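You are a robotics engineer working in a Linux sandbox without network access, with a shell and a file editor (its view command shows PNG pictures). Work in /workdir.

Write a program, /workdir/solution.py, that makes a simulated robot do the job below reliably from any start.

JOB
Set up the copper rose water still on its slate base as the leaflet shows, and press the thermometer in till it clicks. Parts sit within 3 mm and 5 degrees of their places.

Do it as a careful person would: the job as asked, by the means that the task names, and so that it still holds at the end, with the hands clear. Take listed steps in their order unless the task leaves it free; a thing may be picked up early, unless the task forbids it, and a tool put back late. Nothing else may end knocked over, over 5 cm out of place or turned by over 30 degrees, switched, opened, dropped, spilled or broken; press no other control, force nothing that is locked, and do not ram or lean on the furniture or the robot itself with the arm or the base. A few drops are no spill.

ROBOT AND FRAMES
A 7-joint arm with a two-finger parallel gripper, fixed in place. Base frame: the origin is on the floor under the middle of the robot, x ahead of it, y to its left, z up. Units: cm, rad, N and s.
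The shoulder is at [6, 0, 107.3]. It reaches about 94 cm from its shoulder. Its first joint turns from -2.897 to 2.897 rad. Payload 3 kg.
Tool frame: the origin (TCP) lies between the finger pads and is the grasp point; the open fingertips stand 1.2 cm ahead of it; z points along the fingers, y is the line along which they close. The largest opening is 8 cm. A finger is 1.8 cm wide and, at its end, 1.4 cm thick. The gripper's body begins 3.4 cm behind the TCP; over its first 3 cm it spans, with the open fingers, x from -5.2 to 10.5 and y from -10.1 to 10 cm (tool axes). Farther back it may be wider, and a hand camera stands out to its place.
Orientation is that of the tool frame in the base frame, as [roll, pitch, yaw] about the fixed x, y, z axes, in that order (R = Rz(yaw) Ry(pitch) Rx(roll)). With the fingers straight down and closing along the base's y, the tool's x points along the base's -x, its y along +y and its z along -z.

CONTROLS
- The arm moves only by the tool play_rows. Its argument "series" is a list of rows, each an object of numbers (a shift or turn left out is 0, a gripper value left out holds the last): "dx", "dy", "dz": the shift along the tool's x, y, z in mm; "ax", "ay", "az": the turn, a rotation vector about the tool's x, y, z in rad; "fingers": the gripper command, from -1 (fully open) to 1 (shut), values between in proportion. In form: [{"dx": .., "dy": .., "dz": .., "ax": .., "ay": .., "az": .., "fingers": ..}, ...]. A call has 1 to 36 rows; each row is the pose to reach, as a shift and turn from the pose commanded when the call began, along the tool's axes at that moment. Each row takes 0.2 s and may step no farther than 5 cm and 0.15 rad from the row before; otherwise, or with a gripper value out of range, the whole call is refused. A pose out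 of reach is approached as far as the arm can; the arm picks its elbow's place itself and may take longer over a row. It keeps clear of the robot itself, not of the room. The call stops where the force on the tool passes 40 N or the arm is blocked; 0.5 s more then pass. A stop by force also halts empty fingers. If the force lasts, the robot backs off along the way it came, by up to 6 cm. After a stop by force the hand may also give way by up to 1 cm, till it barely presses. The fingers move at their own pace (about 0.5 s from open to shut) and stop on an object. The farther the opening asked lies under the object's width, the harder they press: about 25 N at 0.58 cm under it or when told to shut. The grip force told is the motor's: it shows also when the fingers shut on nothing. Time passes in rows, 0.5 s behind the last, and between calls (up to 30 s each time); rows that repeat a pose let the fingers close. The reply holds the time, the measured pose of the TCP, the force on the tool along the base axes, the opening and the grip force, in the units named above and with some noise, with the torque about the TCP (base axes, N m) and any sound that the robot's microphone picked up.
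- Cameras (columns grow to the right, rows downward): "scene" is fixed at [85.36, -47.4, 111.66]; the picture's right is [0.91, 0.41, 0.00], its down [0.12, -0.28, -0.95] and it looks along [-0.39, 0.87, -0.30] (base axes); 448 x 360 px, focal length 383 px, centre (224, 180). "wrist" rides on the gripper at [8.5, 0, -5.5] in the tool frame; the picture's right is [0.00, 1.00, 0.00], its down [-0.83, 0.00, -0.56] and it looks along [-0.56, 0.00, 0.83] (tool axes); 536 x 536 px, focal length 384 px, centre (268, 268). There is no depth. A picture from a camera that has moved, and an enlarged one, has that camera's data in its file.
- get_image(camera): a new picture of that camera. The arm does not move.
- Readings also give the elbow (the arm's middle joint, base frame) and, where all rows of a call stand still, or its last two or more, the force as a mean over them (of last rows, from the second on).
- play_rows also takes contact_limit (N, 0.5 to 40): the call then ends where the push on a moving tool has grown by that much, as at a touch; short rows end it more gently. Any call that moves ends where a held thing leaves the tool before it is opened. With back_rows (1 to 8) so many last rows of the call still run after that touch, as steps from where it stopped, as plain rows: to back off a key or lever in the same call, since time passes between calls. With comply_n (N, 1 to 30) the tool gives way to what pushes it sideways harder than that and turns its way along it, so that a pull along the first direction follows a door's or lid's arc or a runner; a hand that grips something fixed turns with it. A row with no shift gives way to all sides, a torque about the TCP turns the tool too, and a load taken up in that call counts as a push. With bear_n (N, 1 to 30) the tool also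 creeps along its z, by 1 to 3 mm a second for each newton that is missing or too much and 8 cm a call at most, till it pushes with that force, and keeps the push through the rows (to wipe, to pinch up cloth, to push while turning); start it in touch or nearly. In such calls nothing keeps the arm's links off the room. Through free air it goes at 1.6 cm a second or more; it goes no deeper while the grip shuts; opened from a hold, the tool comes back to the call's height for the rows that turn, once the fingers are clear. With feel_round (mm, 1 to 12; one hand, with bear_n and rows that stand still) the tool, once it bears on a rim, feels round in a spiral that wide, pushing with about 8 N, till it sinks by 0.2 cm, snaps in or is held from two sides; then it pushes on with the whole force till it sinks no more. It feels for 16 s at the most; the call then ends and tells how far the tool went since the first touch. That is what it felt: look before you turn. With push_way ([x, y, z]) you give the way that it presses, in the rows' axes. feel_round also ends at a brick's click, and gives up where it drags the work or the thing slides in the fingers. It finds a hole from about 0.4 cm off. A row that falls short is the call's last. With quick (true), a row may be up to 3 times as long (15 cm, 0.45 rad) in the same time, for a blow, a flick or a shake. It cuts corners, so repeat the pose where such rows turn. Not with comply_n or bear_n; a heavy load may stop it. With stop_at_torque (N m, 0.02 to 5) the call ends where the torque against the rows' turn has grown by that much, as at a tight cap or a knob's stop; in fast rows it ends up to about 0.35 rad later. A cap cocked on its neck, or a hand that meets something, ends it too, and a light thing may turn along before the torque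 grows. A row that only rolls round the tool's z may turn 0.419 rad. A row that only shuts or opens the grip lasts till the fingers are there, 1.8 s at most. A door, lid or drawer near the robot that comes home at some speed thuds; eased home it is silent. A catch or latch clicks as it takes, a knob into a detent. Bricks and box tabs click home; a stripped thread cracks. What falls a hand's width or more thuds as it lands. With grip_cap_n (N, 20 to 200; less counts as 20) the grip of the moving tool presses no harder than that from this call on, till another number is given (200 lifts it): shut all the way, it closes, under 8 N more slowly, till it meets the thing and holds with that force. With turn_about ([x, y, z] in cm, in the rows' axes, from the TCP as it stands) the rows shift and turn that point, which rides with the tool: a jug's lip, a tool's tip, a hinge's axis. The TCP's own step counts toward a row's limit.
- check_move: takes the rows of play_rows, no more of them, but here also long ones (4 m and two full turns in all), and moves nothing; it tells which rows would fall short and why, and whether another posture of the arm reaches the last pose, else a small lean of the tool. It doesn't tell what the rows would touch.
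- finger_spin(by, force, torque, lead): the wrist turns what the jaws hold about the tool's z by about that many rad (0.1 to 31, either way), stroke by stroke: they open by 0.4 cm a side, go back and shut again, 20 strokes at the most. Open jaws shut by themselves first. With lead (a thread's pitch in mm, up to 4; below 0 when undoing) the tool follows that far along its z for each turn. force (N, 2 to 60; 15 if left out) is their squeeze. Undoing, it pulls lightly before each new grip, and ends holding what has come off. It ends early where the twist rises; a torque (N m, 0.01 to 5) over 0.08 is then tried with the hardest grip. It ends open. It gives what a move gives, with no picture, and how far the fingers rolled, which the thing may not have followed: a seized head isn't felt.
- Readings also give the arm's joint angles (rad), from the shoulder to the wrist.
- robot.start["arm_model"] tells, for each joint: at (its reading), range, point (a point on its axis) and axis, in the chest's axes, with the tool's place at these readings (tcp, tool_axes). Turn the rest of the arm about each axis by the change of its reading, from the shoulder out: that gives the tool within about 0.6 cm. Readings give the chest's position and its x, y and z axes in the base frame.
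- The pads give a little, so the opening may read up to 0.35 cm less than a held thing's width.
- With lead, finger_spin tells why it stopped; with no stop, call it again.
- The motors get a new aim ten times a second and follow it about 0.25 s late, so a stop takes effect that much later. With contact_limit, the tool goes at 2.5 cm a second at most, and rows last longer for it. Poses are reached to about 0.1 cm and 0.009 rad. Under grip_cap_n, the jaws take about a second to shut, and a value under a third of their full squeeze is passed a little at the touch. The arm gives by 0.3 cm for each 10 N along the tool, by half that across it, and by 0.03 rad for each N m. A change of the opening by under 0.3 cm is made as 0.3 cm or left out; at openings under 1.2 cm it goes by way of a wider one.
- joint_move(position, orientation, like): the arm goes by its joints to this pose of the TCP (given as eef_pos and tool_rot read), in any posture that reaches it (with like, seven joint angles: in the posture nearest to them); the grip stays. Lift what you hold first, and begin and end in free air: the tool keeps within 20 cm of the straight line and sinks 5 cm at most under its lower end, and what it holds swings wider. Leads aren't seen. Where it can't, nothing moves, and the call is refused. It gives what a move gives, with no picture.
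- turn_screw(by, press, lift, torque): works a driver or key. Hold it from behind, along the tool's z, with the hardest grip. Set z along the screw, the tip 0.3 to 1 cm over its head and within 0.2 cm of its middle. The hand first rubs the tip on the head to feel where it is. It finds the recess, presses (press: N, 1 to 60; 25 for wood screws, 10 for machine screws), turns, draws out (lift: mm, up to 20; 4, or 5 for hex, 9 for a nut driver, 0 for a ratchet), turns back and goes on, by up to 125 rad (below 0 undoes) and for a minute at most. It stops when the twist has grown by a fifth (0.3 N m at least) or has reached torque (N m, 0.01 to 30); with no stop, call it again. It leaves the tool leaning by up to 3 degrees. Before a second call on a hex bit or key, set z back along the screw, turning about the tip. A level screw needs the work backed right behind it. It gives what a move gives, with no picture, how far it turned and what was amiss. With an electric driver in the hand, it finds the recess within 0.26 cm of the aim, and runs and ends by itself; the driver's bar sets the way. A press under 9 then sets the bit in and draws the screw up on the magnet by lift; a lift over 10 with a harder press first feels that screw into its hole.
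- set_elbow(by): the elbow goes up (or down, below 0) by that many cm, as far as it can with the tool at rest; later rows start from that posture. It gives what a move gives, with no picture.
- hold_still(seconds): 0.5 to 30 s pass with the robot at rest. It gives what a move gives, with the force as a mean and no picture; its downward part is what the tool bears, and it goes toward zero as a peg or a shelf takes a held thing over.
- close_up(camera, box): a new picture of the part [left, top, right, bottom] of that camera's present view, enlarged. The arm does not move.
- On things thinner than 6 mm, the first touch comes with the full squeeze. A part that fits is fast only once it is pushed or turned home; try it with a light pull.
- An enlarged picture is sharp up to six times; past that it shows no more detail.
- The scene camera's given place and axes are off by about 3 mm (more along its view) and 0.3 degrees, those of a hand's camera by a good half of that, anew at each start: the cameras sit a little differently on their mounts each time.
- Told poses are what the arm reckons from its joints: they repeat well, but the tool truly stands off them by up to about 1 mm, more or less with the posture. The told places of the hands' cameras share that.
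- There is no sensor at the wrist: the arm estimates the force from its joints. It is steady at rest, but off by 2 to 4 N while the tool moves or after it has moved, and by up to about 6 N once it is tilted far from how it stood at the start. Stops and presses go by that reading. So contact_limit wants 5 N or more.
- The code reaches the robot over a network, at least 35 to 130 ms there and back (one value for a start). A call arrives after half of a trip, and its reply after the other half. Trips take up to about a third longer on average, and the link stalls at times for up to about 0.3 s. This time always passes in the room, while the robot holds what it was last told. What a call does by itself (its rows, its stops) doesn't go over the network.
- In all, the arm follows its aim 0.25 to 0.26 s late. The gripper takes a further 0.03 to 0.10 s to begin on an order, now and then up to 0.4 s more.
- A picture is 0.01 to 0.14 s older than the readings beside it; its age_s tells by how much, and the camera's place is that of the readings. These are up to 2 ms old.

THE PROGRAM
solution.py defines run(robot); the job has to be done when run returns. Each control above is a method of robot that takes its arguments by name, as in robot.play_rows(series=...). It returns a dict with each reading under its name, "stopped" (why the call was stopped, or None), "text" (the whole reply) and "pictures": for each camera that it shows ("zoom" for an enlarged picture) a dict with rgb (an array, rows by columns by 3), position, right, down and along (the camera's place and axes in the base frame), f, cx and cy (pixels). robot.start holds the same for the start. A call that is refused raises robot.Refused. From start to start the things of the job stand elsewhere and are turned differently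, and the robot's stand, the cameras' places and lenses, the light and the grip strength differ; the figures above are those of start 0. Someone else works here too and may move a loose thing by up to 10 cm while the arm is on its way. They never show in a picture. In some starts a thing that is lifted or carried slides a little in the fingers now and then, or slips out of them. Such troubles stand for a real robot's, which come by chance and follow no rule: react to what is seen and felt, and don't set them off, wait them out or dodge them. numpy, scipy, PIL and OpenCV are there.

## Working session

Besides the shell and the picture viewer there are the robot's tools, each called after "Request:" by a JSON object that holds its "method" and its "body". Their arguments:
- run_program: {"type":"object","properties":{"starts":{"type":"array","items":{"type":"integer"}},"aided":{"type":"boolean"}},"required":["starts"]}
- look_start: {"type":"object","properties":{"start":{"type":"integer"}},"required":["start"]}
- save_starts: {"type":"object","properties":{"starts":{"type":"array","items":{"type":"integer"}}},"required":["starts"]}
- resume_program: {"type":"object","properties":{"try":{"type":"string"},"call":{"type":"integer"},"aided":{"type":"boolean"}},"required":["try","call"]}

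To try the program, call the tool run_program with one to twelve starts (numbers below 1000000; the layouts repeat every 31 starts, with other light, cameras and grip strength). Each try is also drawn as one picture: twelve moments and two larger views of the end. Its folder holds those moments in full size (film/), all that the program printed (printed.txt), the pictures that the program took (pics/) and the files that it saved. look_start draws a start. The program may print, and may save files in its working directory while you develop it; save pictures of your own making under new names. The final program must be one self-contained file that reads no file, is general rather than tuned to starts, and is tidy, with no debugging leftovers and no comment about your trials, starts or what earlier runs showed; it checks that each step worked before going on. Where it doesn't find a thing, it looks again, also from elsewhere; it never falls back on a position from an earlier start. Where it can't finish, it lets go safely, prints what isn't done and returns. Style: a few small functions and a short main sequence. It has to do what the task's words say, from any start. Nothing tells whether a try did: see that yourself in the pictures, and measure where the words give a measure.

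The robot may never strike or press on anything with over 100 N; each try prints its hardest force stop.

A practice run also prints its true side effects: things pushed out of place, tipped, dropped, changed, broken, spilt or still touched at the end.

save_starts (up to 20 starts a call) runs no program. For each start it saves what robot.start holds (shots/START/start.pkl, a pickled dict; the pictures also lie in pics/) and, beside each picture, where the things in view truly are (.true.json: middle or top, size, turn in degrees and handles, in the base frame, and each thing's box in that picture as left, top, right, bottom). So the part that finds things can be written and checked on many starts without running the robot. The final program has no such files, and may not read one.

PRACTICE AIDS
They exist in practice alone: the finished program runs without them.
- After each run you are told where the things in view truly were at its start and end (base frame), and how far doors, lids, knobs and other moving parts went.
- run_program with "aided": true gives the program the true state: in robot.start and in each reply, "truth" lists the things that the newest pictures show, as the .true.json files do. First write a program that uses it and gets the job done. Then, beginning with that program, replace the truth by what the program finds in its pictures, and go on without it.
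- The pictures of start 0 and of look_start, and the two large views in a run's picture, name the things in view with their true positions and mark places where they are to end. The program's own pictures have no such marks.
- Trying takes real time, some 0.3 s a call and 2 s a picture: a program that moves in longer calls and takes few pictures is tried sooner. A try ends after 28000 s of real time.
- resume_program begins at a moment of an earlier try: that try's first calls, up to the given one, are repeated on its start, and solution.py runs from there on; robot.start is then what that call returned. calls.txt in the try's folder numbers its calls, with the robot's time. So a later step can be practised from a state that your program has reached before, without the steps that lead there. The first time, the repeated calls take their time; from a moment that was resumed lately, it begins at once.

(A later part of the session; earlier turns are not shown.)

```bash
cd /workdir && ls -la . src dev runs | head -150 && cat build.sh
```

```text
.:
total 76
drwxr-xr-x  9 agent agent  4096 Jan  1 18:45 .
drwxr-xr-x 22 root  root   4096 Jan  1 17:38 ..
drwxr-xr-x  2 agent agent  4096 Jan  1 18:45 __pycache__
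-rwxr-xr-x  1 agent agent   162 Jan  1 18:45 build.sh
drwxr-xr-x  2 agent agent  4096 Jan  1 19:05 dev
drwxr-xr-x  2 agent agent  4096 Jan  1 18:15 pics
drwxr-xr-x 17 agent agent  4096 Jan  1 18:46 runs
drwxr-xr-x 36 agent agent  4096 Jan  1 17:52 shots
-rw-r--r--  1 agent agent 29722 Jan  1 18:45 solution.py
drwxr-xr-x  2 agent agent  4096 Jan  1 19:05 src
drwxr-xr-x  3 agent agent  4096 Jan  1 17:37 start0

dev:
total 124
drwxr-xr-x 2 agent agent 4096 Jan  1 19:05 .
drwxr-xr-x 9 agent agent 4096 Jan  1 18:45 ..
-rw-r--r-- 1 agent agent 4371 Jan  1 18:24 bundle.py
-rw-r--r-- 1 agent agent 3529 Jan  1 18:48 cal.pkl
-rw-r--r-- 1 agent agent  917 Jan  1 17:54 e1.py
-rw-r--r-- 1 agent agent 1348 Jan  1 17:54 e2.py
-rw-r--r-- 1 agent agent  877 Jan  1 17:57 e3.py
-rw-r--r-- 1 agent agent 4035 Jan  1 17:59 e4.py
-rw-r--r-- 1 agent agent 2117 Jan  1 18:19 e5.py
-rw-r--r-- 1 agent agent 1183 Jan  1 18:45 e6.py
-rw-r--r-- 1 agent agent 2754 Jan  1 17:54 explib.py
-rw-r--r-- 1 agent agent 1837 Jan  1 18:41 fix.py
-rw-r--r-- 1 agent agent  824 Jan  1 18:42 fix2.py
-rw-r--r-- 1 agent agent  421 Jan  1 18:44 fix3.py
-rw-r--r-- 1 agent agent  461 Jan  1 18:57 k1.py
-rw-r--r-- 1 agent agent  845 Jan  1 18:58 k2.py
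-rw-r--r-- 1 agent agent  139 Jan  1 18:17 load.py
-rw-r--r-- 1 agent agent 1675 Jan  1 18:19 log.py
-rw-r--r-- 1 agent agent  480 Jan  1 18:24 mounts.pkl
-rw-r--r-- 1 agent agent 1504 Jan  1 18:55 p1.py
-rw-r--r-- 1 agent agent 1039 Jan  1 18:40 ref.py
-rw-r--r-- 1 agent agent 3125 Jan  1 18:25 rz.py
-rw-r--r-- 1 agent agent 1314 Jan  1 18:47 s1.py
-rw-r--r-- 1 agent agent  880 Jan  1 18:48 s2.py
-rw-r--r-- 1 agent agent 1830 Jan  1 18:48 s3.py
-rw-r--r-- 1 agent agent 1597 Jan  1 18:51 s4.py
-rw-r--r-- 1 agent agent 1138 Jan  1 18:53 s5.py
-rw-r--r-- 1 agent agent 1050 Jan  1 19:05 s6.py
-rw-r--r-- 1 agent agent  914 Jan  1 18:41 top.py
-rw-r--r-- 1 agent agent 2677 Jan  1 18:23 viz.py

runs:
total 68
drwxr-xr-x 17 agent agent 4096 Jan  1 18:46 .
drwxr-xr-x  9 agent agent 4096 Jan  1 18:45 ..
drwxr-xr-x  3 agent agent 4096 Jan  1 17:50 002_start1
drwxr-xr-x  4 agent agent 4096 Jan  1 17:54 004_start18
drwxr-xr-x  4 agent agent 4096 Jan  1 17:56 005_start18
drwxr-xr-x  4 agent agent 4096 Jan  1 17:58 006_start18
drwxr-xr-x  4 agent agent 4096 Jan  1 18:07 007_start18
drwxr-xr-x  4 agent agent 4096 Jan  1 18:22 008_start23
drwxr-xr-x  4 agent agent 4096 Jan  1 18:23 008_start26
drwxr-xr-x  4 agent agent 4096 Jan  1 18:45 009_start16
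drwxr-xr-x  4 agent agent 4096 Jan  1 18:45 009_start5
drwxr-xr-x  4 agent agent 4096 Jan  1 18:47 010_start13
drwxr-xr-x  4 agent agent 4096 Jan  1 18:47 010_start25
drwxr-xr-x  4 agent agent 4096 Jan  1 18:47 010_start26
drwxr-xr-x  4 agent agent 4096 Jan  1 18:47 010_start29
drwxr-xr-x  4 agent agent 4096 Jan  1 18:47 010_start4
drwxr-xr-x  4 agent agent 4096 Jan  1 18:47 010_start9

src:
total 60
drwxr-xr-x 2 agent agent  4096 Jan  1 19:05 .
drwxr-xr-x 9 agent agent  4096 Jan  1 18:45 ..
-rw-r--r-- 1 agent agent  2578 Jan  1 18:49 10_parts.py
-rw-r--r-- 1 agent agent  3182 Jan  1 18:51 11_shapes.py
-rw-r--r-- 1 agent agent  3511 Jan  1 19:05 12_kit.py
-rw-r--r-- 1 agent agent 13287 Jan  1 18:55 20_vision.py
-rw-r--r-- 1 agent agent  6211 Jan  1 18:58 30_arm.py
-rw-r--r-- 1 agent agent  3570 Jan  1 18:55 40_bench.py
-rw-r--r-- 1 agent agent  5574 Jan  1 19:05 50_find.py
-rw-r--r-- 1 agent agent  3856 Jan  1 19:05 60_plan.py
#!/bin/bash
# usage: build.sh [dev files...]
cd /workdir; cat src/*.py "$@" > solution.py; python3 -m py_compile solution.py && echo built $(wc -l < solution.py)
```

```bash
cd /workdir && cat src/00* src/10_parts.py src/11_shapes.py src/12_kit.py
```

```text
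"""Sets up the copper rose water still on its slate base and presses the thermometer home.

Every part is described by the outline of its turned surfaces. The hand camera fits these outlines
to its pictures: on the table to find a part, in the fingers to see how it is held, and on the
still to check that it sits. Lengths are in cm, angles in rad, poses are 4 x 4 matrices.
"""
from collections import namedtuple

import cv2
import numpy as np
from scipy.ndimage import maximum_filter1d, minimum_filter
from scipy.spatial import cKDTree
from scipy.spatial.transform import Rotation

# ------------------------------------------------------------------------------------------ poses


def pose(at=(0, 0, 0), turn=(0, 0, 0)):
    """The pose with this origin and rotation vector."""
    result = np.eye(4)
    result[:3, :3] = Rotation.from_rotvec(turn).as_matrix()
    result[:3, 3] = at
    return result


def apply(frame, points):
    return np.asarray(points, float) @ frame[:3, :3].T + frame[:3, 3]


def nudged(frame, step):
    """The pose shifted by step[:3] and turned by step[3:], both along its own axes."""
    return frame @ pose(step[:3], step[3:])


def raised(frame, height):
    return pose((0, 0, height)) @ frame


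def turn_of(frame):
    return Rotation.from_matrix(frame[:3, :3]).as_rotvec()


def yaw_of(frame):
    return np.arctan2(frame[1, 0], frame[0, 0])


def lean_of(frame):
    return np.arccos(np.clip(frame[2, 2], -1, 1))


def unit(vectors):
    return vectors / (np.linalg.norm(vectors, axis=-1, keepdims=True) + 1e-12)


def grid(*axes):
    return np.stack(np.meshgrid(*axes), -1).reshape(-1, len(axes)).astype(float)


inv = np.linalg.inv

# ---------------------------------------------------------------------------------------- the kit

Lathe = namedtuple("Lathe", "profile frame drawn")


def lathe(numbers, at=(0, 0, 0), turn=(0, 0, 0), drawn=True):
    """A turned body. Its profile (r, z, r, z, ...) runs out along the foot, up, and back inside."""
    return Lathe(np.reshape(numbers, (-1, 2)).astype(float), pose(at, turn), drawn)


def thrice(numbers, radius, at=(0, 0, 0)):
    angles = np.radians([90, 210, 330])
    return [lathe(numbers, np.add(at, [radius * np.cos(a), radius * np.sin(a), 0])) for a in angles]


def stroke(start, end):
    """A straight line on the leaflet, which leans back from its foot."""
    a, b = apply(pose((0, 0, 0.5), (1.065, 0, 0)), [[*start, 0], [*end, 0]])
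    turn = unit(np.cross([0, 0, 1], b - a)) * np.arccos(unit(b - a)[2])
    return lathe([.01, 0, .01, np.linalg.norm(b - a)], a, turn)


SHAPES = {
    "burner": [lathe([0, 0, 2.27, 0, 2.35, .08, 2.35, 2.3, 2.05, 2.6, .9, 2.6, .9, 3.2, .65, 3.2, .54, 3.08, .54, 2.6, 0, 2.6])],
    "wick": [lathe([0, 0, .45, 0, .45, .55, 1.03, .55, 1.03, 1.6, .35, 1.6, .35, 1.95, .27, 1.95, .27, 2.4, 0, 2.4])],
    "ring": [lathe([4.11, 0, 4.39, 0, 4.39, 6.57, 4.21, 6.57, 4.11, 6.46, 4.11, 0])],
    "boiler": [lathe([0, 0, 4.0, 0, 4.0, .7, 4.6, .7, 4.8, 1.55, 4.77, 3.55, 4.48, 4.55, 3.6, 5.45, 2.77, 5.7, 2.77, 7.58, 2.66, 7.58, 2.54, 7.42, 2.54, 6.15, 2.06, 6.15, 2.06, 5.77, 0, 5.77])],
    "sieve": [lathe([0, 0, 2.45, 0, 2.45, .2, .55, .2, .55, 1.68, .45, 1.78, 0, 1.78])],
    "column": [lathe([2.21, 0, 2.44, 0, 2.44, 1.0, 2.84, 1.0, 2.84, 1.4, 2.74, 1.5, 2.74, 5.7, 2.84, 5.7, 2.84, 6.2, 2.67, 6.2, 2.55, 6.07, 2.55, 1.4, 2.21, 1.4, 2.21, 0])],
    "basket": [lathe([0, 0, 2.3, 0, 2.44, .14, 2.44, 3.2, 2.36, 3.2, 2.36, 2.9]), lathe([2.35, 3.0, .55, 3.0], drawn=False), lathe([.55, 3.3, .55, 5.48, .45, 5.58, 0, 5.58])],
    "helmet": [lathe([0, 0, 2.44, 0, 2.44, 1.0, 2.85, 1.0, 3.35, 1.6, 3.59, 2.2, 3.36, 3.05, 2.52, 3.78, .9, 4.62, .9, 6.2, .66, 6.2, .5, 6.04, .5, 4.1])],
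    "bottle": [lathe([0, 0, 1.85, 0, 1.85, 1.37]), lathe([1.85, 1.37, 1.85, 4.18]), lathe([1.85, 4.18, 1.85, 4.7, 1.6, 5.28, .9, 5.6, .9, 6.75, .6, 6.75, .52, 5.8])],
    "funnel": [lathe([0, 0, .45, 0, .45, 1.49, .95, 1.49, .95, 1.8, 2.1, 3.08, 2.1, 4.08, 2.03, 4.08, 2.03, 3.11, .33, 1.58, .33, 0])],
    "tripod": [lathe([3.68, 10.32, 4.05, 10.32, 4.05, 12.3, 3.78, 12.3, 3.68, 12.19, 3.68, 10.32])] + thrice([0, 0, .39, 0, .39, 11.9, .3, 12.0, 0, 12.0], 4.55),
    "pot": [lathe([.5, 0, 3.57, 0, 3.57, 1.0, 4.04, 1.0, 4.04, 1.3, 3.85, 1.55, 3.85, 7.3, 4.02, 7.5, 4.02, 7.75, 3.78, 7.75, 3.67, 7.63, 3.67, .5, 1.0, .5, 1.0, 1.2, .75, 1.2, .5, .9, .5, 0])],
    "coil": [lathe([0, 0, .42, 0, .42, 2.5, 1.04, 2.5, 1.04, 2.9, 0, 2.9]), lathe([2.27, 3.3, 2.64, 3.7, 2.64, 7.0, 2.27, 7.4, 1.95, 7.0, 1.95, 3.7, 2.27, 3.3]), lathe([0, 8.58, .8, 8.58, .8, 11.37, .65, 11.37, .5, 11.22, .5, 10.0])],
    "lid": [lathe([.89, 0, 3.57, 0, 3.57, .6, 4.0, .6, 4.0, .8, 1.25, .8, 1.25, 2.2, .89, 2.2, .89, 0])],
    "pipe": [lathe([0, 2.1, .42, 2.1, .42, 3.25, .83, 3.25, .83, 3.73, .48, 3.73, .48, 4.55], (-7.75, 0, 0)),
             lathe([0, 0, .42, 0, .42, 1.18, .83, 1.18, .83, 1.66, .48, 1.66, .48, 4.55], (7.75, 0, 0)),
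             lathe([.48, -6.4, .48, 6.4], (0, 0, 5.83), (0, np.pi / 2, 0)),
             lathe([0, 5.23, .78, 5.23, .78, 7.66, .52, 7.66, .42, 7.53, .42, 6.4])],
    "thermometer": [lathe([0, 0, .34, 0, .34, 1.09, .7, 1.09, .7, 1.49, 1.5, 1.49, 1.5, 2.57, 1.36, 2.7, 0, 2.7])],
}
SLATE = ([lathe([4.9, 0, 4.9, .6, 4.62, .6, 4.5, .48, 4.5, 0], (-7.75, 0, 0)),
          lathe([2.8, 0, 2.8, .5, 2.57, .5, 2.45, .38, 2.45, 0], (-7.75, 0, 0)),
          lathe([2.3, 0, 2.3, .6, 2.07, .6, 1.95, .48, 1.95, 0], (7.75, 0, 0))]
         + thrice([.85, 0, .85, 1.2, .61, 1.2, .46, 1.05, .46, 0], 4.55, (7.75, 0, 0)))
LEAFLET = ([stroke((x0, y), (x1, y)) for x0, x1, y in ((-21, 21, 0), (7.4, 19.6, 1.4), (7.4, 19.6, 7))]
           + [stroke((x, y0), (x, y1)) for x, y0, y1 in ((-21, 0, 18), (21, 0, 18), (7.4, 1.4, 7), (19.6, 1.4, 7))])


def middle_of(shape):
    return np.mean([apply(body.frame, [0, 0, body.profile[:, 1].mean()]) for body in shape], 0)


def skin(shape):
    """Points on the whole surface of a shape."""
    points = []
    for body in shape:
        for a, b in zip(body.profile, body.profile[1:]):
            for r, z in np.linspace(a, b, int(np.linalg.norm(b - a) / 0.3) + 2):
                angle = np.linspace(0, 2 * np.pi, int(20 * r) + 1, endpoint=False)
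                points.append(apply(body.frame, np.c_[r * np.cos(angle), r * np.sin(angle), z + 0 * angle]))
    return np.vstack(points)


def boxes(*limits):
    """Points that fill these boxes (x from, x to, y from, y to, z from, z to)."""
    return np.vstack([grid(*[np.linspace(a, b, int((b - a) / 0.6) + 2) for a, b in np.reshape(box, (3, 2))]) for box in limits])


TABLE, SLATE_TOP, TOWER = 74.0, 75.8, 7.75
SKINS = {name: skin(shape) for name, shape in SHAPES.items()}
SKINS["slate"] = np.vstack([skin(SLATE), boxes([-14.6, 14.2, -6.5, 6.5, -1.8, 0],      # the slate itself
                                               [-7, 11, -18.3, -14.7, -1.8, 1.2],      # the rack
                                               [27.5, 32, -16, -12, -1.8, 1.2],        # the block
                                               [-9.6, -6.4, -11.8, -9.3, -1.8, 2.1],   # the pipe's cradle
                                               [-6.4, 9, -11.8, -9.3, -1.8, 0],
                                               [-58, -39, 35, 37, 6, 12])])            # the jars
SKINS["leaflet"] = np.vstack([apply(pose(turn=(1.065, 0, 0)), boxes([-21.5, 21.5, 0, 31, 0, 0.3])), boxes([-21.5, 21.5, 0, 20, 0, 0.3])])

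# Where a part may wait in a holder, in the slate's frame.
HOLDERS = {"wick": (-4.8, -16.5, .6), "funnel": (.7, -16.5, -.3), "coil": (7.7, -16.5, -1.2),
           "thermometer": (29.7, -14, .1), "pipe": (-.27, -10.47, -1.2)}

# The parts in the leaflet's order: what each goes on, how far its foot is above the foot of that, how
# deep it goes in, and where it is gripped (height, width, and the radius for a grip on the wall).
Part = namedtuple("Part", "title on rise depth height width wall")
KIT = {
    "burner": Part("spirit burner", "slate", 0, 0.6, 2.1, 4.7, 0),
    "wick": Part("wick holder", "burner", 2.65, 0.55, 2.0, 2.05, 0),
    "ring": Part("stove ring", "slate", 0, 5.1, 5.9, 0.4, 4.22),
    "boiler": Part("boiler", "ring", 5.87, 0.7, 7.15, 5.55, 0),
    "sieve": Part("sieve plate", "boiler", 6.15, 1.45, 1.7, 1.1, 0),
    "column": Part("column", "boiler", 6.58, 1.4, 5.2, 5.7, 0),
    "basket": Part("petal basket", "column", 1.4, 4.8, 5.4, 1.1, 0),
    "helmet": Part("helmet", "column", 5.2, 1.8, 6.0, 1.8, 0),
    "bottle": Part("bottle", "slate", 0, 1.2, 4.3, 3.7, 0),
    "funnel": Part("funnel", "bottle", 5.26, 1.5, 3.9, 4.2, 0),
    "tripod": Part("tripod", "slate", 0, 9.4, 11.7, 0.45, 3.83),
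    "pot": Part("cooler pot", "tripod", 11.3, 1.0, 6.8, 0.45, 3.78),
    "coil": Part("cooling coil", "pot", -1.3, 9.05, 10.5, 1.6, 0),
    "lid": Part("cooler lid", "pot", 7.15, 2.95, 2.2, 2.45, 0),
    "pipe": Part("swan neck pipe", "coil", 10.19, 1.2, 7.75, 1.56, 0),
    "thermometer": Part("thermometer", "pipe", 6.57, 1.1, 2.25, 3.0, 0),
}
LEFT = ("burner", "wick", "ring", "boiler", "sieve", "column", "basket", "helmet")
TURNS = {"tripod": 3, "pipe": 1}        # the parts that are not round, and how many ways round they fit
NARROW = ("sieve", "basket")            # let go inside a neck, where the fingers have little room
cat: 'src/00*': No such file or directory
```

```bash
cd /workdir && cat src/20_vision.py
```

```text
# ----------------------------------------------------------------------------------------- seeing


class Picture:
    """A picture of the hand camera, with the tool's pose and opening at that moment."""

    def __init__(self, data, tool, opening, mount):
        self.told = np.eye(4)
        self.told[:3] = np.column_stack([data[k] for k in ("right", "down", "along", "position")])
        self.camera = self.told @ mount
        self.tool, self.opening = tool, opening
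        self.focal, self.centre = data["f"], np.array([data["cx"], data["cy"]]) - 0.5
        self.rgb = cv2.GaussianBlur(np.float32(data["rgb"]), (0, 0), 0.8)
        self.maps = {}

    def pixels(self, points):
        local = (points - self.camera[:3, 3]) @ self.camera[:3, :3]
        return self.centre + self.focal * local[..., :2] / np.maximum(local[..., 2:], 1.0)

    def covers(self, pixels, border=4):
        return np.all((pixels > border) & (pixels < np.array(self.rgb.shape[1::-1]) - border), -1)

    def scale(self, point):
        """Pixels per cm at this point."""
        return self.focal / max((point - self.camera[:3, 3]) @ self.camera[:3, 2], 1.0)

    def edges(self, blur=0):
        """Per pixel, the edge's doubled direction as a vector, of length near 1 on a clear edge."""
        if not self.maps:
            gx, gy = (cv2.Sobel(self.rgb, -1, *d, scale=1 / 8) for d in ((1, 0), (0, 1)))
            xx, yy, xy = (gx * gx).sum(2), (gy * gy).sum(2), (gx * gy).sum(2)
            floor = (0.6 + 0.012 * self.rgb.mean(2)) ** 2 + 0.4 * cv2.GaussianBlur(xx + yy, (0, 0), 2.5)
            self.maps[0] = np.dstack([xx - yy, 2 * xy]) / (xx + yy + floor)[..., None]
        if blur not in self.maps:
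            self.maps[blur] = cv2.GaussianBlur(self.maps[0], (0, 0), blur)
        return self.maps[blur]


def sample(image, pixels):
    return cv2.remap(image, np.float32(pixels), None, cv2.INTER_LINEAR)


def lathe_edges(body, eye):
    """Points, tangents and outward normals of a lathe's creases and silhouette, as seen from eye."""
    eye = apply(inv(body.frame), eye)
    r, z = body.profile.T
    slope = unit(np.diff(body.profile, axis=0))
    nr, nz = slope[:, 1], -slope[:, 0]
    away, towards = np.hypot(*eye[:2]) + 1e-9, np.arctan2(eye[1], eye[0])
    lead = nz * (eye[2] - z[:-1]) - nr * r[:-1]
    rows = []
    for k in np.flatnonzero(r > 0):
        angle = np.linspace(0, 2 * np.pi, int(16 + 10 * r[k]), endpoint=False) + k
        before, after = max(k - 1, 0), min(k, len(slope) - 1)
        if before != after and slope[before] @ slope[after] > 0.79:
            facing = [nr[j] * away * np.cos(angle - towards) + lead[j] > 0 for j in (before, after)]
            angle = angle[facing[0] != facing[1]]
        normal = unit(np.array([nr[before] + nr[after], nz[before] + nz[after]]))
        rows += [(a, r[k], z[k], 0, 1, 0, *normal) for a in angle]
    for k in np.flatnonzero(np.abs(lead) < np.abs(nr) * away):
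        spread = np.arccos(-lead[k] / (nr[k] * away))
        count = int(np.hypot(r[k + 1] - r[k], z[k + 1] - z[k]) / 0.3)
        for share in (np.arange(count) + 0.5) / max(count, 1):
            place = body.profile[k] + share * (body.profile[k + 1] - body.profile[k])
            rows += [(towards + s * spread, *place, slope[k, 0], 0, slope[k, 1], nr[k], nz[k]) for s in (-1, 1)]
    angle, r, z, out, around, up, nr, nz = np.reshape(rows, (-1, 8)).T
    c, s = np.cos(angle), np.sin(angle)
    turn = body.frame[:3, :3].T
    return (apply(body.frame, np.c_[r * c, r * s, z]), np.c_[out * c - around * s, out * s + around * c, up] @ turn,
            np.c_[nr * c, nr * s, nz] @ turn)


def behind_lathe(body, points, eye):
    """Which of the points this lathe hides from eye."""
    points, eye = apply(inv(body.frame), points), apply(inv(body.frame), eye)
    ray = eye - points
    rise = np.where(np.abs(ray[:, 2:]) < 1e-4, 1e-4, ray[:, 2:])
    (r, z), (dr, dz) = body.profile[:-1].T, np.diff(body.profile, axis=0).T
    first, more = (z - points[:, 2:]) / rise, dz / rise
    x, y = points[:, :1] + first * ray[:, :1], points[:, 1:2] + first * ray[:, 1:2]
    dx, dy = more * ray[:, :1], more * ray[:, 1:2]
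    a, b, c = dx * dx + dy * dy - dr * dr + 1e-12, x * dx + y * dy - r * dr, x * x + y * y - r * r
    square = b * b - a * c
    share = (np.multiply.outer([-1, 1], np.sqrt(np.abs(square))) - b) / a
    way = first + share * more
    return ((square > 0) & (share >= 0) & (share <= 1) & (way > 0) & (way < 1)).any((0, 2))


FINGER_BOXES = np.array([[[-1.0, 0.0, -0.7], [1.0, 1.5, 1.3]], [[-1.1, 0.7, -1.5], [1.1, 2.1, -0.5]],
                         [[-1.2, 1.1, -3.5], [1.2, 2.8, -1.3]]])


def behind_fingers(picture, points):
    """Which of the points (base frame) the fingers hide."""
    points, eye = apply(inv(picture.tool), points), apply(inv(picture.tool), picture.camera[:3, 3])
    hidden = np.zeros(len(points), bool)
    for side in ([1, 1, 1], [1, -1, 1]):
        for box in (FINGER_BOXES + [0, picture.opening / 2 - 0.05, 0]) * side:
            way = (box[:, None] - points) / (eye - points + 1e-9)
            hidden |= np.maximum(way.min(0).max(1), 0) < way.max(0).min(1)
    return hidden


def in_view(picture, points):
    return picture.covers(picture.pixels(points)) & ~behind_fingers(picture, points)


def outline(picture, shape, frame, others=(), cropped=True):
    """The edge points (own frame) of a shape at this pose that the picture shows, and their normals there.

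    others are (shape, pose) pairs that may stand in the way.
    """
    eye = apply(inv(frame), picture.camera[:3, 3])
    points, tangents, normals = map(np.vstack, zip(*[lathe_edges(b, eye) for b in shape if b.drawn]))
    lifted = apply(frame, points + 0.03 * normals)
    shown = in_view(picture, lifted) | (not cropped)
    for bodies, place in ((shape, frame), *others):
        local, eye = apply(inv(place), lifted), apply(inv(place), picture.camera[:3, 3])
        for body in bodies:
            shown[shown] = ~behind_lathe(body, local[shown], eye)
    points, tangents = points[shown], tangents[shown]
    along = unit(picture.pixels(apply(frame, points + 0.01 * tangents)) - picture.pixels(apply(frame, points)))
    return points, along[:, ::-1] * [1, -1]


def agreement(picture, frame, points, normals, steps, blur=0):
    """For each nudge of the pose, how well the outline lies on the picture's edges (-1 to 1)."""
    if not len(points):
        return np.zeros(len(steps))
    turned = points @ Rotation.from_rotvec(steps[:, 3:]).as_matrix().transpose(0, 2, 1) if steps[:, 3:].any() else points
    found = sample(picture.edges(blur), picture.pixels(apply(frame, turned + steps[:, None, :3])))
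    nx, ny = normals.T
    return (found[..., 0] @ (nx * nx - ny * ny) + found[..., 1] @ (2 * nx * ny)) / len(points)


def misfit(picture, frame, points, normals, reach):
    """For each outline point: the way to the nearest edge (px), its weight, and its change per cm of shift."""
    places = apply(frame, points)
    pixels = picture.pixels(places)
    offsets = np.arange(-2 * reach - 2, 2 * reach + 2.1) / 2
    strip = sample(picture.rgb, pixels[:, None] + offsets[:, None] * normals[:, None])
    strength = np.linalg.norm(strip[:, 2:] - strip[:, :-2], axis=2)
    left, middle, right = strength[:, :-2], strength[:, 1:-1], strength[:, 2:]
    merit = ((middle > left) & (middle >= right)) * np.sqrt(middle) * np.exp(-(offsets[2:-2] / reach) ** 2)
    best = np.arange(len(points)), merit.argmax(1)
    left, middle, right = left[best], middle[best], right[best]
    way = offsets[2:-2][best[1]] + 0.25 * (left - right) / np.minimum(left + right - 2 * middle, -1e-6)
    floor = 1.2 + 0.02 * strip.mean((1, 2))
    weight = (merit[best] > 0) * middle ** 4 / (middle ** 4 + floor ** 4)
    change = np.stack([((picture.pixels(places + 0.01 * e) - pixels) * normals).sum(1) / 0.01 for e in np.eye(3)], 1)
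    return np.clip(way, -reach, reach), weight / (1 + (3 * way / reach) ** 2), change


def leverage(frame, places, change):
    """The change of each misfit with a nudge of frame that carries these places (base frame) along."""
    return np.c_[change @ frame[:3, :3], np.cross(places - frame[:3, 3], change) @ frame[:3, :3]]


def refine(pictures, shape, frame, spread, others=()):
    """The pose that fits best near frame, and its score. spread is the play of each of the six nudges."""
    total = np.zeros(6)
    for reach in (4, 3, 2, 2):
        normal, pull = np.eye(6), -total
        outlines = [outline(picture, shape, frame, others) for picture in pictures]
        for picture, (points, normals) in zip(pictures, outlines):
            if len(points):
                way, weight, change = misfit(picture, frame, points, normals, reach)
                rows = leverage(frame, apply(frame, points), change) * spread
                normal, pull = normal + 0.3 * (rows.T * weight) @ rows, pull + 0.3 * (rows.T * weight) @ way
        step = np.linalg.solve(normal, pull)
        frame, total = nudged(frame, step * spread), total + step
    counts = [len(points) for points, _ in outlines]
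    scores = [agreement(picture, frame, *edges, np.zeros((1, 6)))[0] for picture, edges in zip(pictures, outlines)]
    return frame, np.dot(scores, counts) / max(sum(counts), 30)


def fit(pictures, shape, frame, spread, others=(), starts=3):
    """Searches within +-spread (six nudges) of frame. Returns the best pose and its score."""
    spread, random = np.array(spread, float), np.random.default_rng(0)
    outlines = [outline(picture, shape, frame, others) for picture in pictures]
    outlines = [(p[::len(p) // 200 + 1], n[::len(p) // 200 + 1]) for p, n in outlines]
    scale = max(picture.scale(frame[:3, 3]) for picture in pictures)
    size = max(np.linalg.norm(apply(b.frame, np.insert(b.profile, 1, 0, 1)), axis=1).max() for b in shape)
    pixels = scale * np.array([1, 1, 1, size, size, size])
    steps, width = random.uniform(-1, 1, (3000, 6)) * spread, spread
    for _ in range(4):
        cell = np.prod(np.maximum(2 * width * pixels / 3, 1)) / 3000
        grain = 3 * max(cell, 1) ** (1 / max(np.sum(width * pixels > 1.5), 1))
        blur = 0 if grain < 3.5 else int(grain / 2 + 0.5)
        scores = sum(len(p) * agreement(picture, frame, p, n, steps, blur) for picture, (p, n) in zip(pictures, outlines))
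        leaders = []
        while len(leaders) < (starts if blur == 0 else 12) and scores.max() > -np.inf:
            leaders.append(steps[scores.argmax()])
            scores[np.abs((steps - leaders[-1]) * pixels).max(1) < grain] = -np.inf
        if blur == 0:
            break
        width = np.minimum(spread, 1.2 * grain / pixels)
        steps = np.clip(np.repeat(leaders, 400, 0) + random.uniform(-1, 1, (400 * len(leaders), 6)) * width, -spread, spread)
    return max((refine(pictures, shape, nudged(frame, s), spread, others) for s in leaders[:starts]), key=lambda r: r[1])



def search(pictures, shape, frames, reach, allowed=None, others=()):
    """The best fit (pose, score) of a shape among level shifts of up to reach from any of the frames.

    allowed tells for points whether the shape's middle may be there.
    """
    shifts = grid(*[np.linspace(-reach, reach, int(reach / 0.18) + 2)] * 2, [0])
    middle, peaks = middle_of(shape), []
    for frame in frames:
        kept = shifts[allowed(apply(frame, middle) + shifts)] if allowed else shifts
        steps, total, count = np.c_[kept @ frame[:3, :3], 0 * kept], np.zeros(len(kept)), np.zeros(len(kept))
        for picture in pictures:
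            seen = in_view(picture, apply(frame, middle) + kept)
            if seen.any():
                points, normals = outline(picture, shape, frame, cropped=False)
                chosen = np.random.default_rng(0).permutation(len(points))[:70]
                total[seen] += agreement(picture, frame, points[chosen], normals[chosen], steps[seen], 1.3)
                count += seen
        if count.any():
            merit = total / (count + 0.5)
            peaks.append((merit.max(), nudged(frame, steps[merit.argmax()])))
    found = [refine(pictures, shape, frame, np.array([.3, .3, .03, .01, .01, .05]), others)
             for _, frame in sorted(peaks, key=lambda peak: -peak[0])[:5]]
    return max(found, key=lambda result: result[1], default=(frames[0], 0))


def calibrate(pictures, shape, frame):
    """Pictures of one upright shape from several sides tell its pose and how the camera sits on its mount."""
    spread, normal, pull = np.array([1, 1, .02, 0, 0, .05, .2, .2, .2, .004, .004, .004]), np.eye(12), np.zeros(12)
    for picture in pictures:
        seen, _ = fit([picture], shape, frame, [.7, .7, .5, .005, .005, .015], starts=6)
        points, normals = outline(picture, shape, seen)
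        way, weight, change = misfit(picture, seen, points, normals, 2)
        places = apply(frame, points)
        way += ((picture.pixels(apply(seen, points)) - picture.pixels(places)) * normals).sum(1)
        rows = np.c_[leverage(frame, places, change), -leverage(picture.camera, places, change)] * spread
        normal, pull = normal + 0.1 * (rows.T * weight) @ rows, pull + 0.1 * (rows.T * weight) @ way
    step = np.linalg.solve(normal, pull) * spread
    return nudged(frame, step[:6]), nudged(np.eye(4), step[6:])
```

```bash
cd /workdir && cat src/30_arm.py src/40_bench.py
```

```text
# ---------------------------------------------------------------------------------------- the arm

SHOULDER = np.array([6.0, 0.0, 107.3])
UPPER_ARM, FOREARM, FOREARM_KINK, WRIST_BACK, WRIST_ASIDE = 32.66, 39.28, 0.212, 20.7, 8.8
CAMERA = pose((8.5, 0, -5.5), (0, -0.5978, 0)) @ pose(turn=(0, 0, np.pi / 2))
UP = np.array([0.0, 0.0, 1.0])


def tool_pose(at, heading, tilt=0.0):
    """Fingers down, the camera looking along heading; tilt swings the fingertips that way."""
    return pose(at, (0, 0, heading)) @ pose(turn=(0, np.pi - tilt, 0))


def bearing(point):
    return np.arctan2(point[1] - SHOULDER[1], point[0] - SHOULDER[0])


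def polar(tool):
    """The tool's bearing, distance and height, its roll against that bearing, and the turn left over."""
    heading, side = np.arctan2(-tool[0, 1], tool[1, 1]), bearing(tool[:3, 3])
    roll = (heading - side + 2.36) % (2 * np.pi) - 2.36
    rest = turn_of(inv(tool_pose((0, 0, 0), heading)) @ tool)
    return np.r_[side, np.hypot(*(tool[:2, 3] - SHOULDER[:2])), tool[2, 3], roll, rest]


def from_polar(numbers):
    side, distance, height, roll = numbers[:4]
    at = (SHOULDER[0] + distance * np.cos(side), SHOULDER[1] + distance * np.sin(side), height)
    return tool_pose(at, side + roll) @ pose(turn=numbers[4:])


def between(start, end, stride=3.5, turn=0.12):
    """Poses from start to end that swing round the shoulder and roll the way the wrist allows."""
    a, b = polar(start), polar(end)
    gap = np.abs(b - a)
    length = np.linalg.norm([gap[0] * max(a[1], b[1]), gap[1], gap[2]])
    angle = np.hypot(b[0] + b[3] - a[0] - a[3], np.linalg.norm(gap[4:]))
    count = int(max(length / stride, angle / turn)) + 1
    return [from_polar(a + (b - a) * k / count) for k in range(1, count + 1)]


def arm_balls(tool):
    """Balls (x, y, z, radius) round the wrist and forearm with the elbow up; None if out of reach."""
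    ahead = tool[:3, 2]
    flange = tool[:3, 3] - WRIST_BACK * ahead
    last_joint = np.linspace(-3.4, 1.8, 131)[:, None]
    axle = np.cos(last_joint) * tool[:3, 1] + np.sin(last_joint) * tool[:3, 0]
    outward = np.sin(last_joint) * tool[:3, 1] - np.cos(last_joint) * tool[:3, 0]
    wrist = flange - WRIST_ASIDE * outward
    span, line = np.linalg.norm(wrist - SHOULDER, axis=1, keepdims=True), unit(wrist - SHOULDER)
    under = unit(line * line[:, 2:] - UP)
    dip = FOREARM_KINK + np.arccos(np.clip((FOREARM ** 2 + span ** 2 - UPPER_ARM ** 2) / (2 * FOREARM * span), -1, 1))
    forearm = np.cos(dip) * line + np.sin(dip) * under
    skew, twist = np.abs((axle * forearm).sum(1)), (axle * np.cross(line, under)).sum(1)
    k = np.argmin(skew - 0.1 * twist)
    bend = np.arctan2(forearm[k] @ outward[k], forearm[k] @ ahead)
    if not (23 < span[k] < 71.3 and bend > -0.35 and skew[k] < 0.04 and twist[k] > 0.3):
        return None
    wrist, axle, forearm = wrist[k], axle[k], forearm[k]
    centres = [flange + 7 * ahead, flange, wrist, wrist + 7.5 * axle, wrist - 10 * forearm + 8 * axle,
               wrist - 20 * forearm + 4 * axle, wrist - 29 * forearm]
    return np.c_[centres, [5.5, 5.5, 5.5, 5.5, 4.5, 6, 6.5]]


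HAND_BALLS = np.vstack([grid([-1.2, 0, 1.2], np.linspace(-9.2, 9.2, 15), [-4.4], [1.4]),
                        grid([-1.6, 1.6], np.linspace(-9.0, 9.0, 9), [-7, -10, -13], [1.9]),
                        grid([-4.2], [-0.8, 0.8], [-5.2, -7.2], [1.5]),
                        [[9.1, 0, -6.6, 2.5], [6.5, 0, -8, 1.2], [4.5, 0, -9, 1.2]]])
FINGER_BALLS = np.vstack([grid([-0.55, 0, 0.55], [0.35, 1.05], [0.85, 0.3, -0.3], [0.4]),
                          grid([-0.6, 0, 0.6], [1.35], [-1.2], [0.55]),
                          grid([-0.55, 0.55], [1.9], [-2.0, -2.9], [0.8])])


def hand_balls(opening):
    finger = FINGER_BALLS + [0, opening / 2, 0, 0]
    return np.vstack([HAND_BALLS, finger, finger * [1, -1, 1, 1]])


def carried(frame, balls):
    return np.c_[apply(frame, balls[:, :3]), balls[:, 3]]


class Hand:
    """The robot's moves and pictures, in terms of poses."""

    def __init__(self, robot):
        self.robot, self.mount, self.sounds = robot, np.eye(4), ""
        self.note(robot.start)

    def note(self, reply):
        self.tool = pose(reply["eef_pos"], Rotation.from_euler("xyz", reply["tool_rot"]).as_rotvec())
        self.opening, self.reply = reply["grip_width"], reply
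        return reply

    def rows(self, poses):
        steps = [inv(self.tool) @ p for p in poses]
        return [dict(zip(("dx", "dy", "dz", "ax", "ay", "az"), map(float, [*(10 * s[:3, 3]), *turn_of(s)]))) for s in steps]

    def follow(self, poses, opening=None, **options):
        """Goes through the poses. Returns whether nothing stopped it."""
        while poses:
            count = next((k for k, p in enumerate(poses[:36]) if np.linalg.norm(turn_of(inv(self.tool) @ p)) > 2.6), 36)
            rows, poses = self.rows(poses[:count]), poses[count:]
            if opening is not None:
                rows = [dict(row, fingers=float(np.clip(1 - opening / 4, -1, 1))) for row in rows]
            if self.note(self.robot.play_rows(series=rows, **options))["stopped"]:
                return False
        return True

    def go(self, goal, stride=3.5, opening=None, **options):
        return self.follow(between(self.tool, goal, stride) + [goal], opening, **options)

    def look(self, around=None):
        """A picture at rest, enlarged to the points around if they are given."""
        if around is None:
            data = self.robot.get_image(camera="wrist")["pictures"]["wrist"]
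        else:
            lens = self.robot.start["pictures"]["wrist"]
            local, size = apply(inv(self.tool @ CAMERA), around), lens["rgb"].shape[0]
            pixels = np.clip(lens["f"] * local[:, :2] / np.maximum(local[:, 2:], 1) + size / 2, 0, size)
            width = int(np.clip(np.ptp(pixels, axis=0).max(), size / 3, size))
            corner = np.clip((pixels.min(0) + pixels.max(0) - width) / 2, 0, size - width).astype(int).tolist()
            box = corner + [corner[0] + width, corner[1] + width]
            data = self.robot.close_up(camera="wrist", box=box)["pictures"]["zoom"]
        return Picture(data, self.tool, self.opening, self.mount)


# ---------------------------------------------------------------------------- finding a way round


class Trouble(Exception):
    """A step did not work out."""


class Bench:
    """The poses of the things on the table, and the names of the parts that are in place."""

    def __init__(self):
        self.poses, self.done = {}, []

    def near(self, frame, but):
        """The (shape, pose) pairs that may hide a thing at frame."""
        return [(SHAPES[name], place) for name, place in self.poses.items()
                if name in SHAPES and name != but and np.hypot(*(place - frame)[:2, 3]) < 14]

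    def gauge(self, but=None, extra=np.zeros((1, 3))):
        """A function that tells how far balls are from the table, its things and the extra points."""
        tree = cKDTree(np.vstack([apply(place, SKINS[name]) for name, place in self.poses.items() if name != but] + [extra]))
        return lambda balls: np.minimum(tree.query(balls[:, :3], distance_upper_bound=10)[0], balls[:, 2] - TABLE) - balls[:, 3]


def robot_balls(tool, hand):
    """The balls of the arm and of the hand (given in the tool's frame); None if the pose is out of reach."""
    arm = arm_balls(tool)
    return None if arm is None else np.vstack([carried(tool, hand), arm])


def route(start, goal, balls, gaps, margin=2.0):
    """Poses that go up from start, over whatever is in the way, and down to goal."""
    line, heights = [start] + between(start, goal), []
    for tool in line:
        for _ in range(25):
            swept = robot_balls(tool, balls)
            if gaps(carried(tool, balls) if swept is None else swept).min() > margin:
                break
            tool = raised(tool, 1.5)
        heights.append(tool[2, 3])
    heights = maximum_filter1d(heights, 3, mode="nearest")
    heights = np.minimum(np.maximum.accumulate(heights), np.maximum.accumulate(heights[::-1])[::-1])
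    corners = [raised(tool, height - tool[2, 3]) for tool, height in zip(line, heights)]
    corners = [start, corners[0], *corners, corners[-1], goal]
    return [tool for a, b in zip(corners, corners[1:]) for tool in between(a, b, 4.0, 0.14)]


def travel(hand, bench, goal, held=None, grip=None, opening=None):
    """Takes the hand, and the part that it holds, to goal."""
    balls = hand_balls(max(hand.opening, opening or 0))
    if held:
        balls = np.vstack([balls, np.insert(apply(grip, SKINS[held][::13]), 3, 0.3, 1)])
    for _ in range(3):
        if not hand.follow(route(hand.tool, goal, balls, bench.gauge(held)), opening):
            raise Trouble(f"the arm was stopped on its way: {hand.reply['stopped']}")
        if np.abs(hand.tool - goal).max() < 0.5:
            return
    raise Trouble("the arm did not get where it was sent")


def viewpoint(bench, target, distance, roll=0.0, steepest=-0.45):
    """A free pose from which the camera looks at target, as steeply as the arm allows."""
    gaps = bench.gauge()
    for away in distance + np.arange(0, 25, 4):
        for tilt in np.arange(steepest, 0.65, 0.15):
            tool = tool_pose((0, 0, 0), bearing(target) + roll, tilt)
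            tool[:3, 3] = target - apply(tool @ CAMERA, away * np.array([0, -0.12, 1]))
            balls = robot_balls(tool, hand_balls(8))
            if balls is not None and gaps(balls).min() > 3:
                return tool
    raise Trouble("there is no place to look from")


def look_at(hand, bench, target, distance=40, roll=0.0, steepest=-0.45):
    travel(hand, bench, viewpoint(bench, target, distance, roll, steepest), opening=8)
    return hand.look()
```

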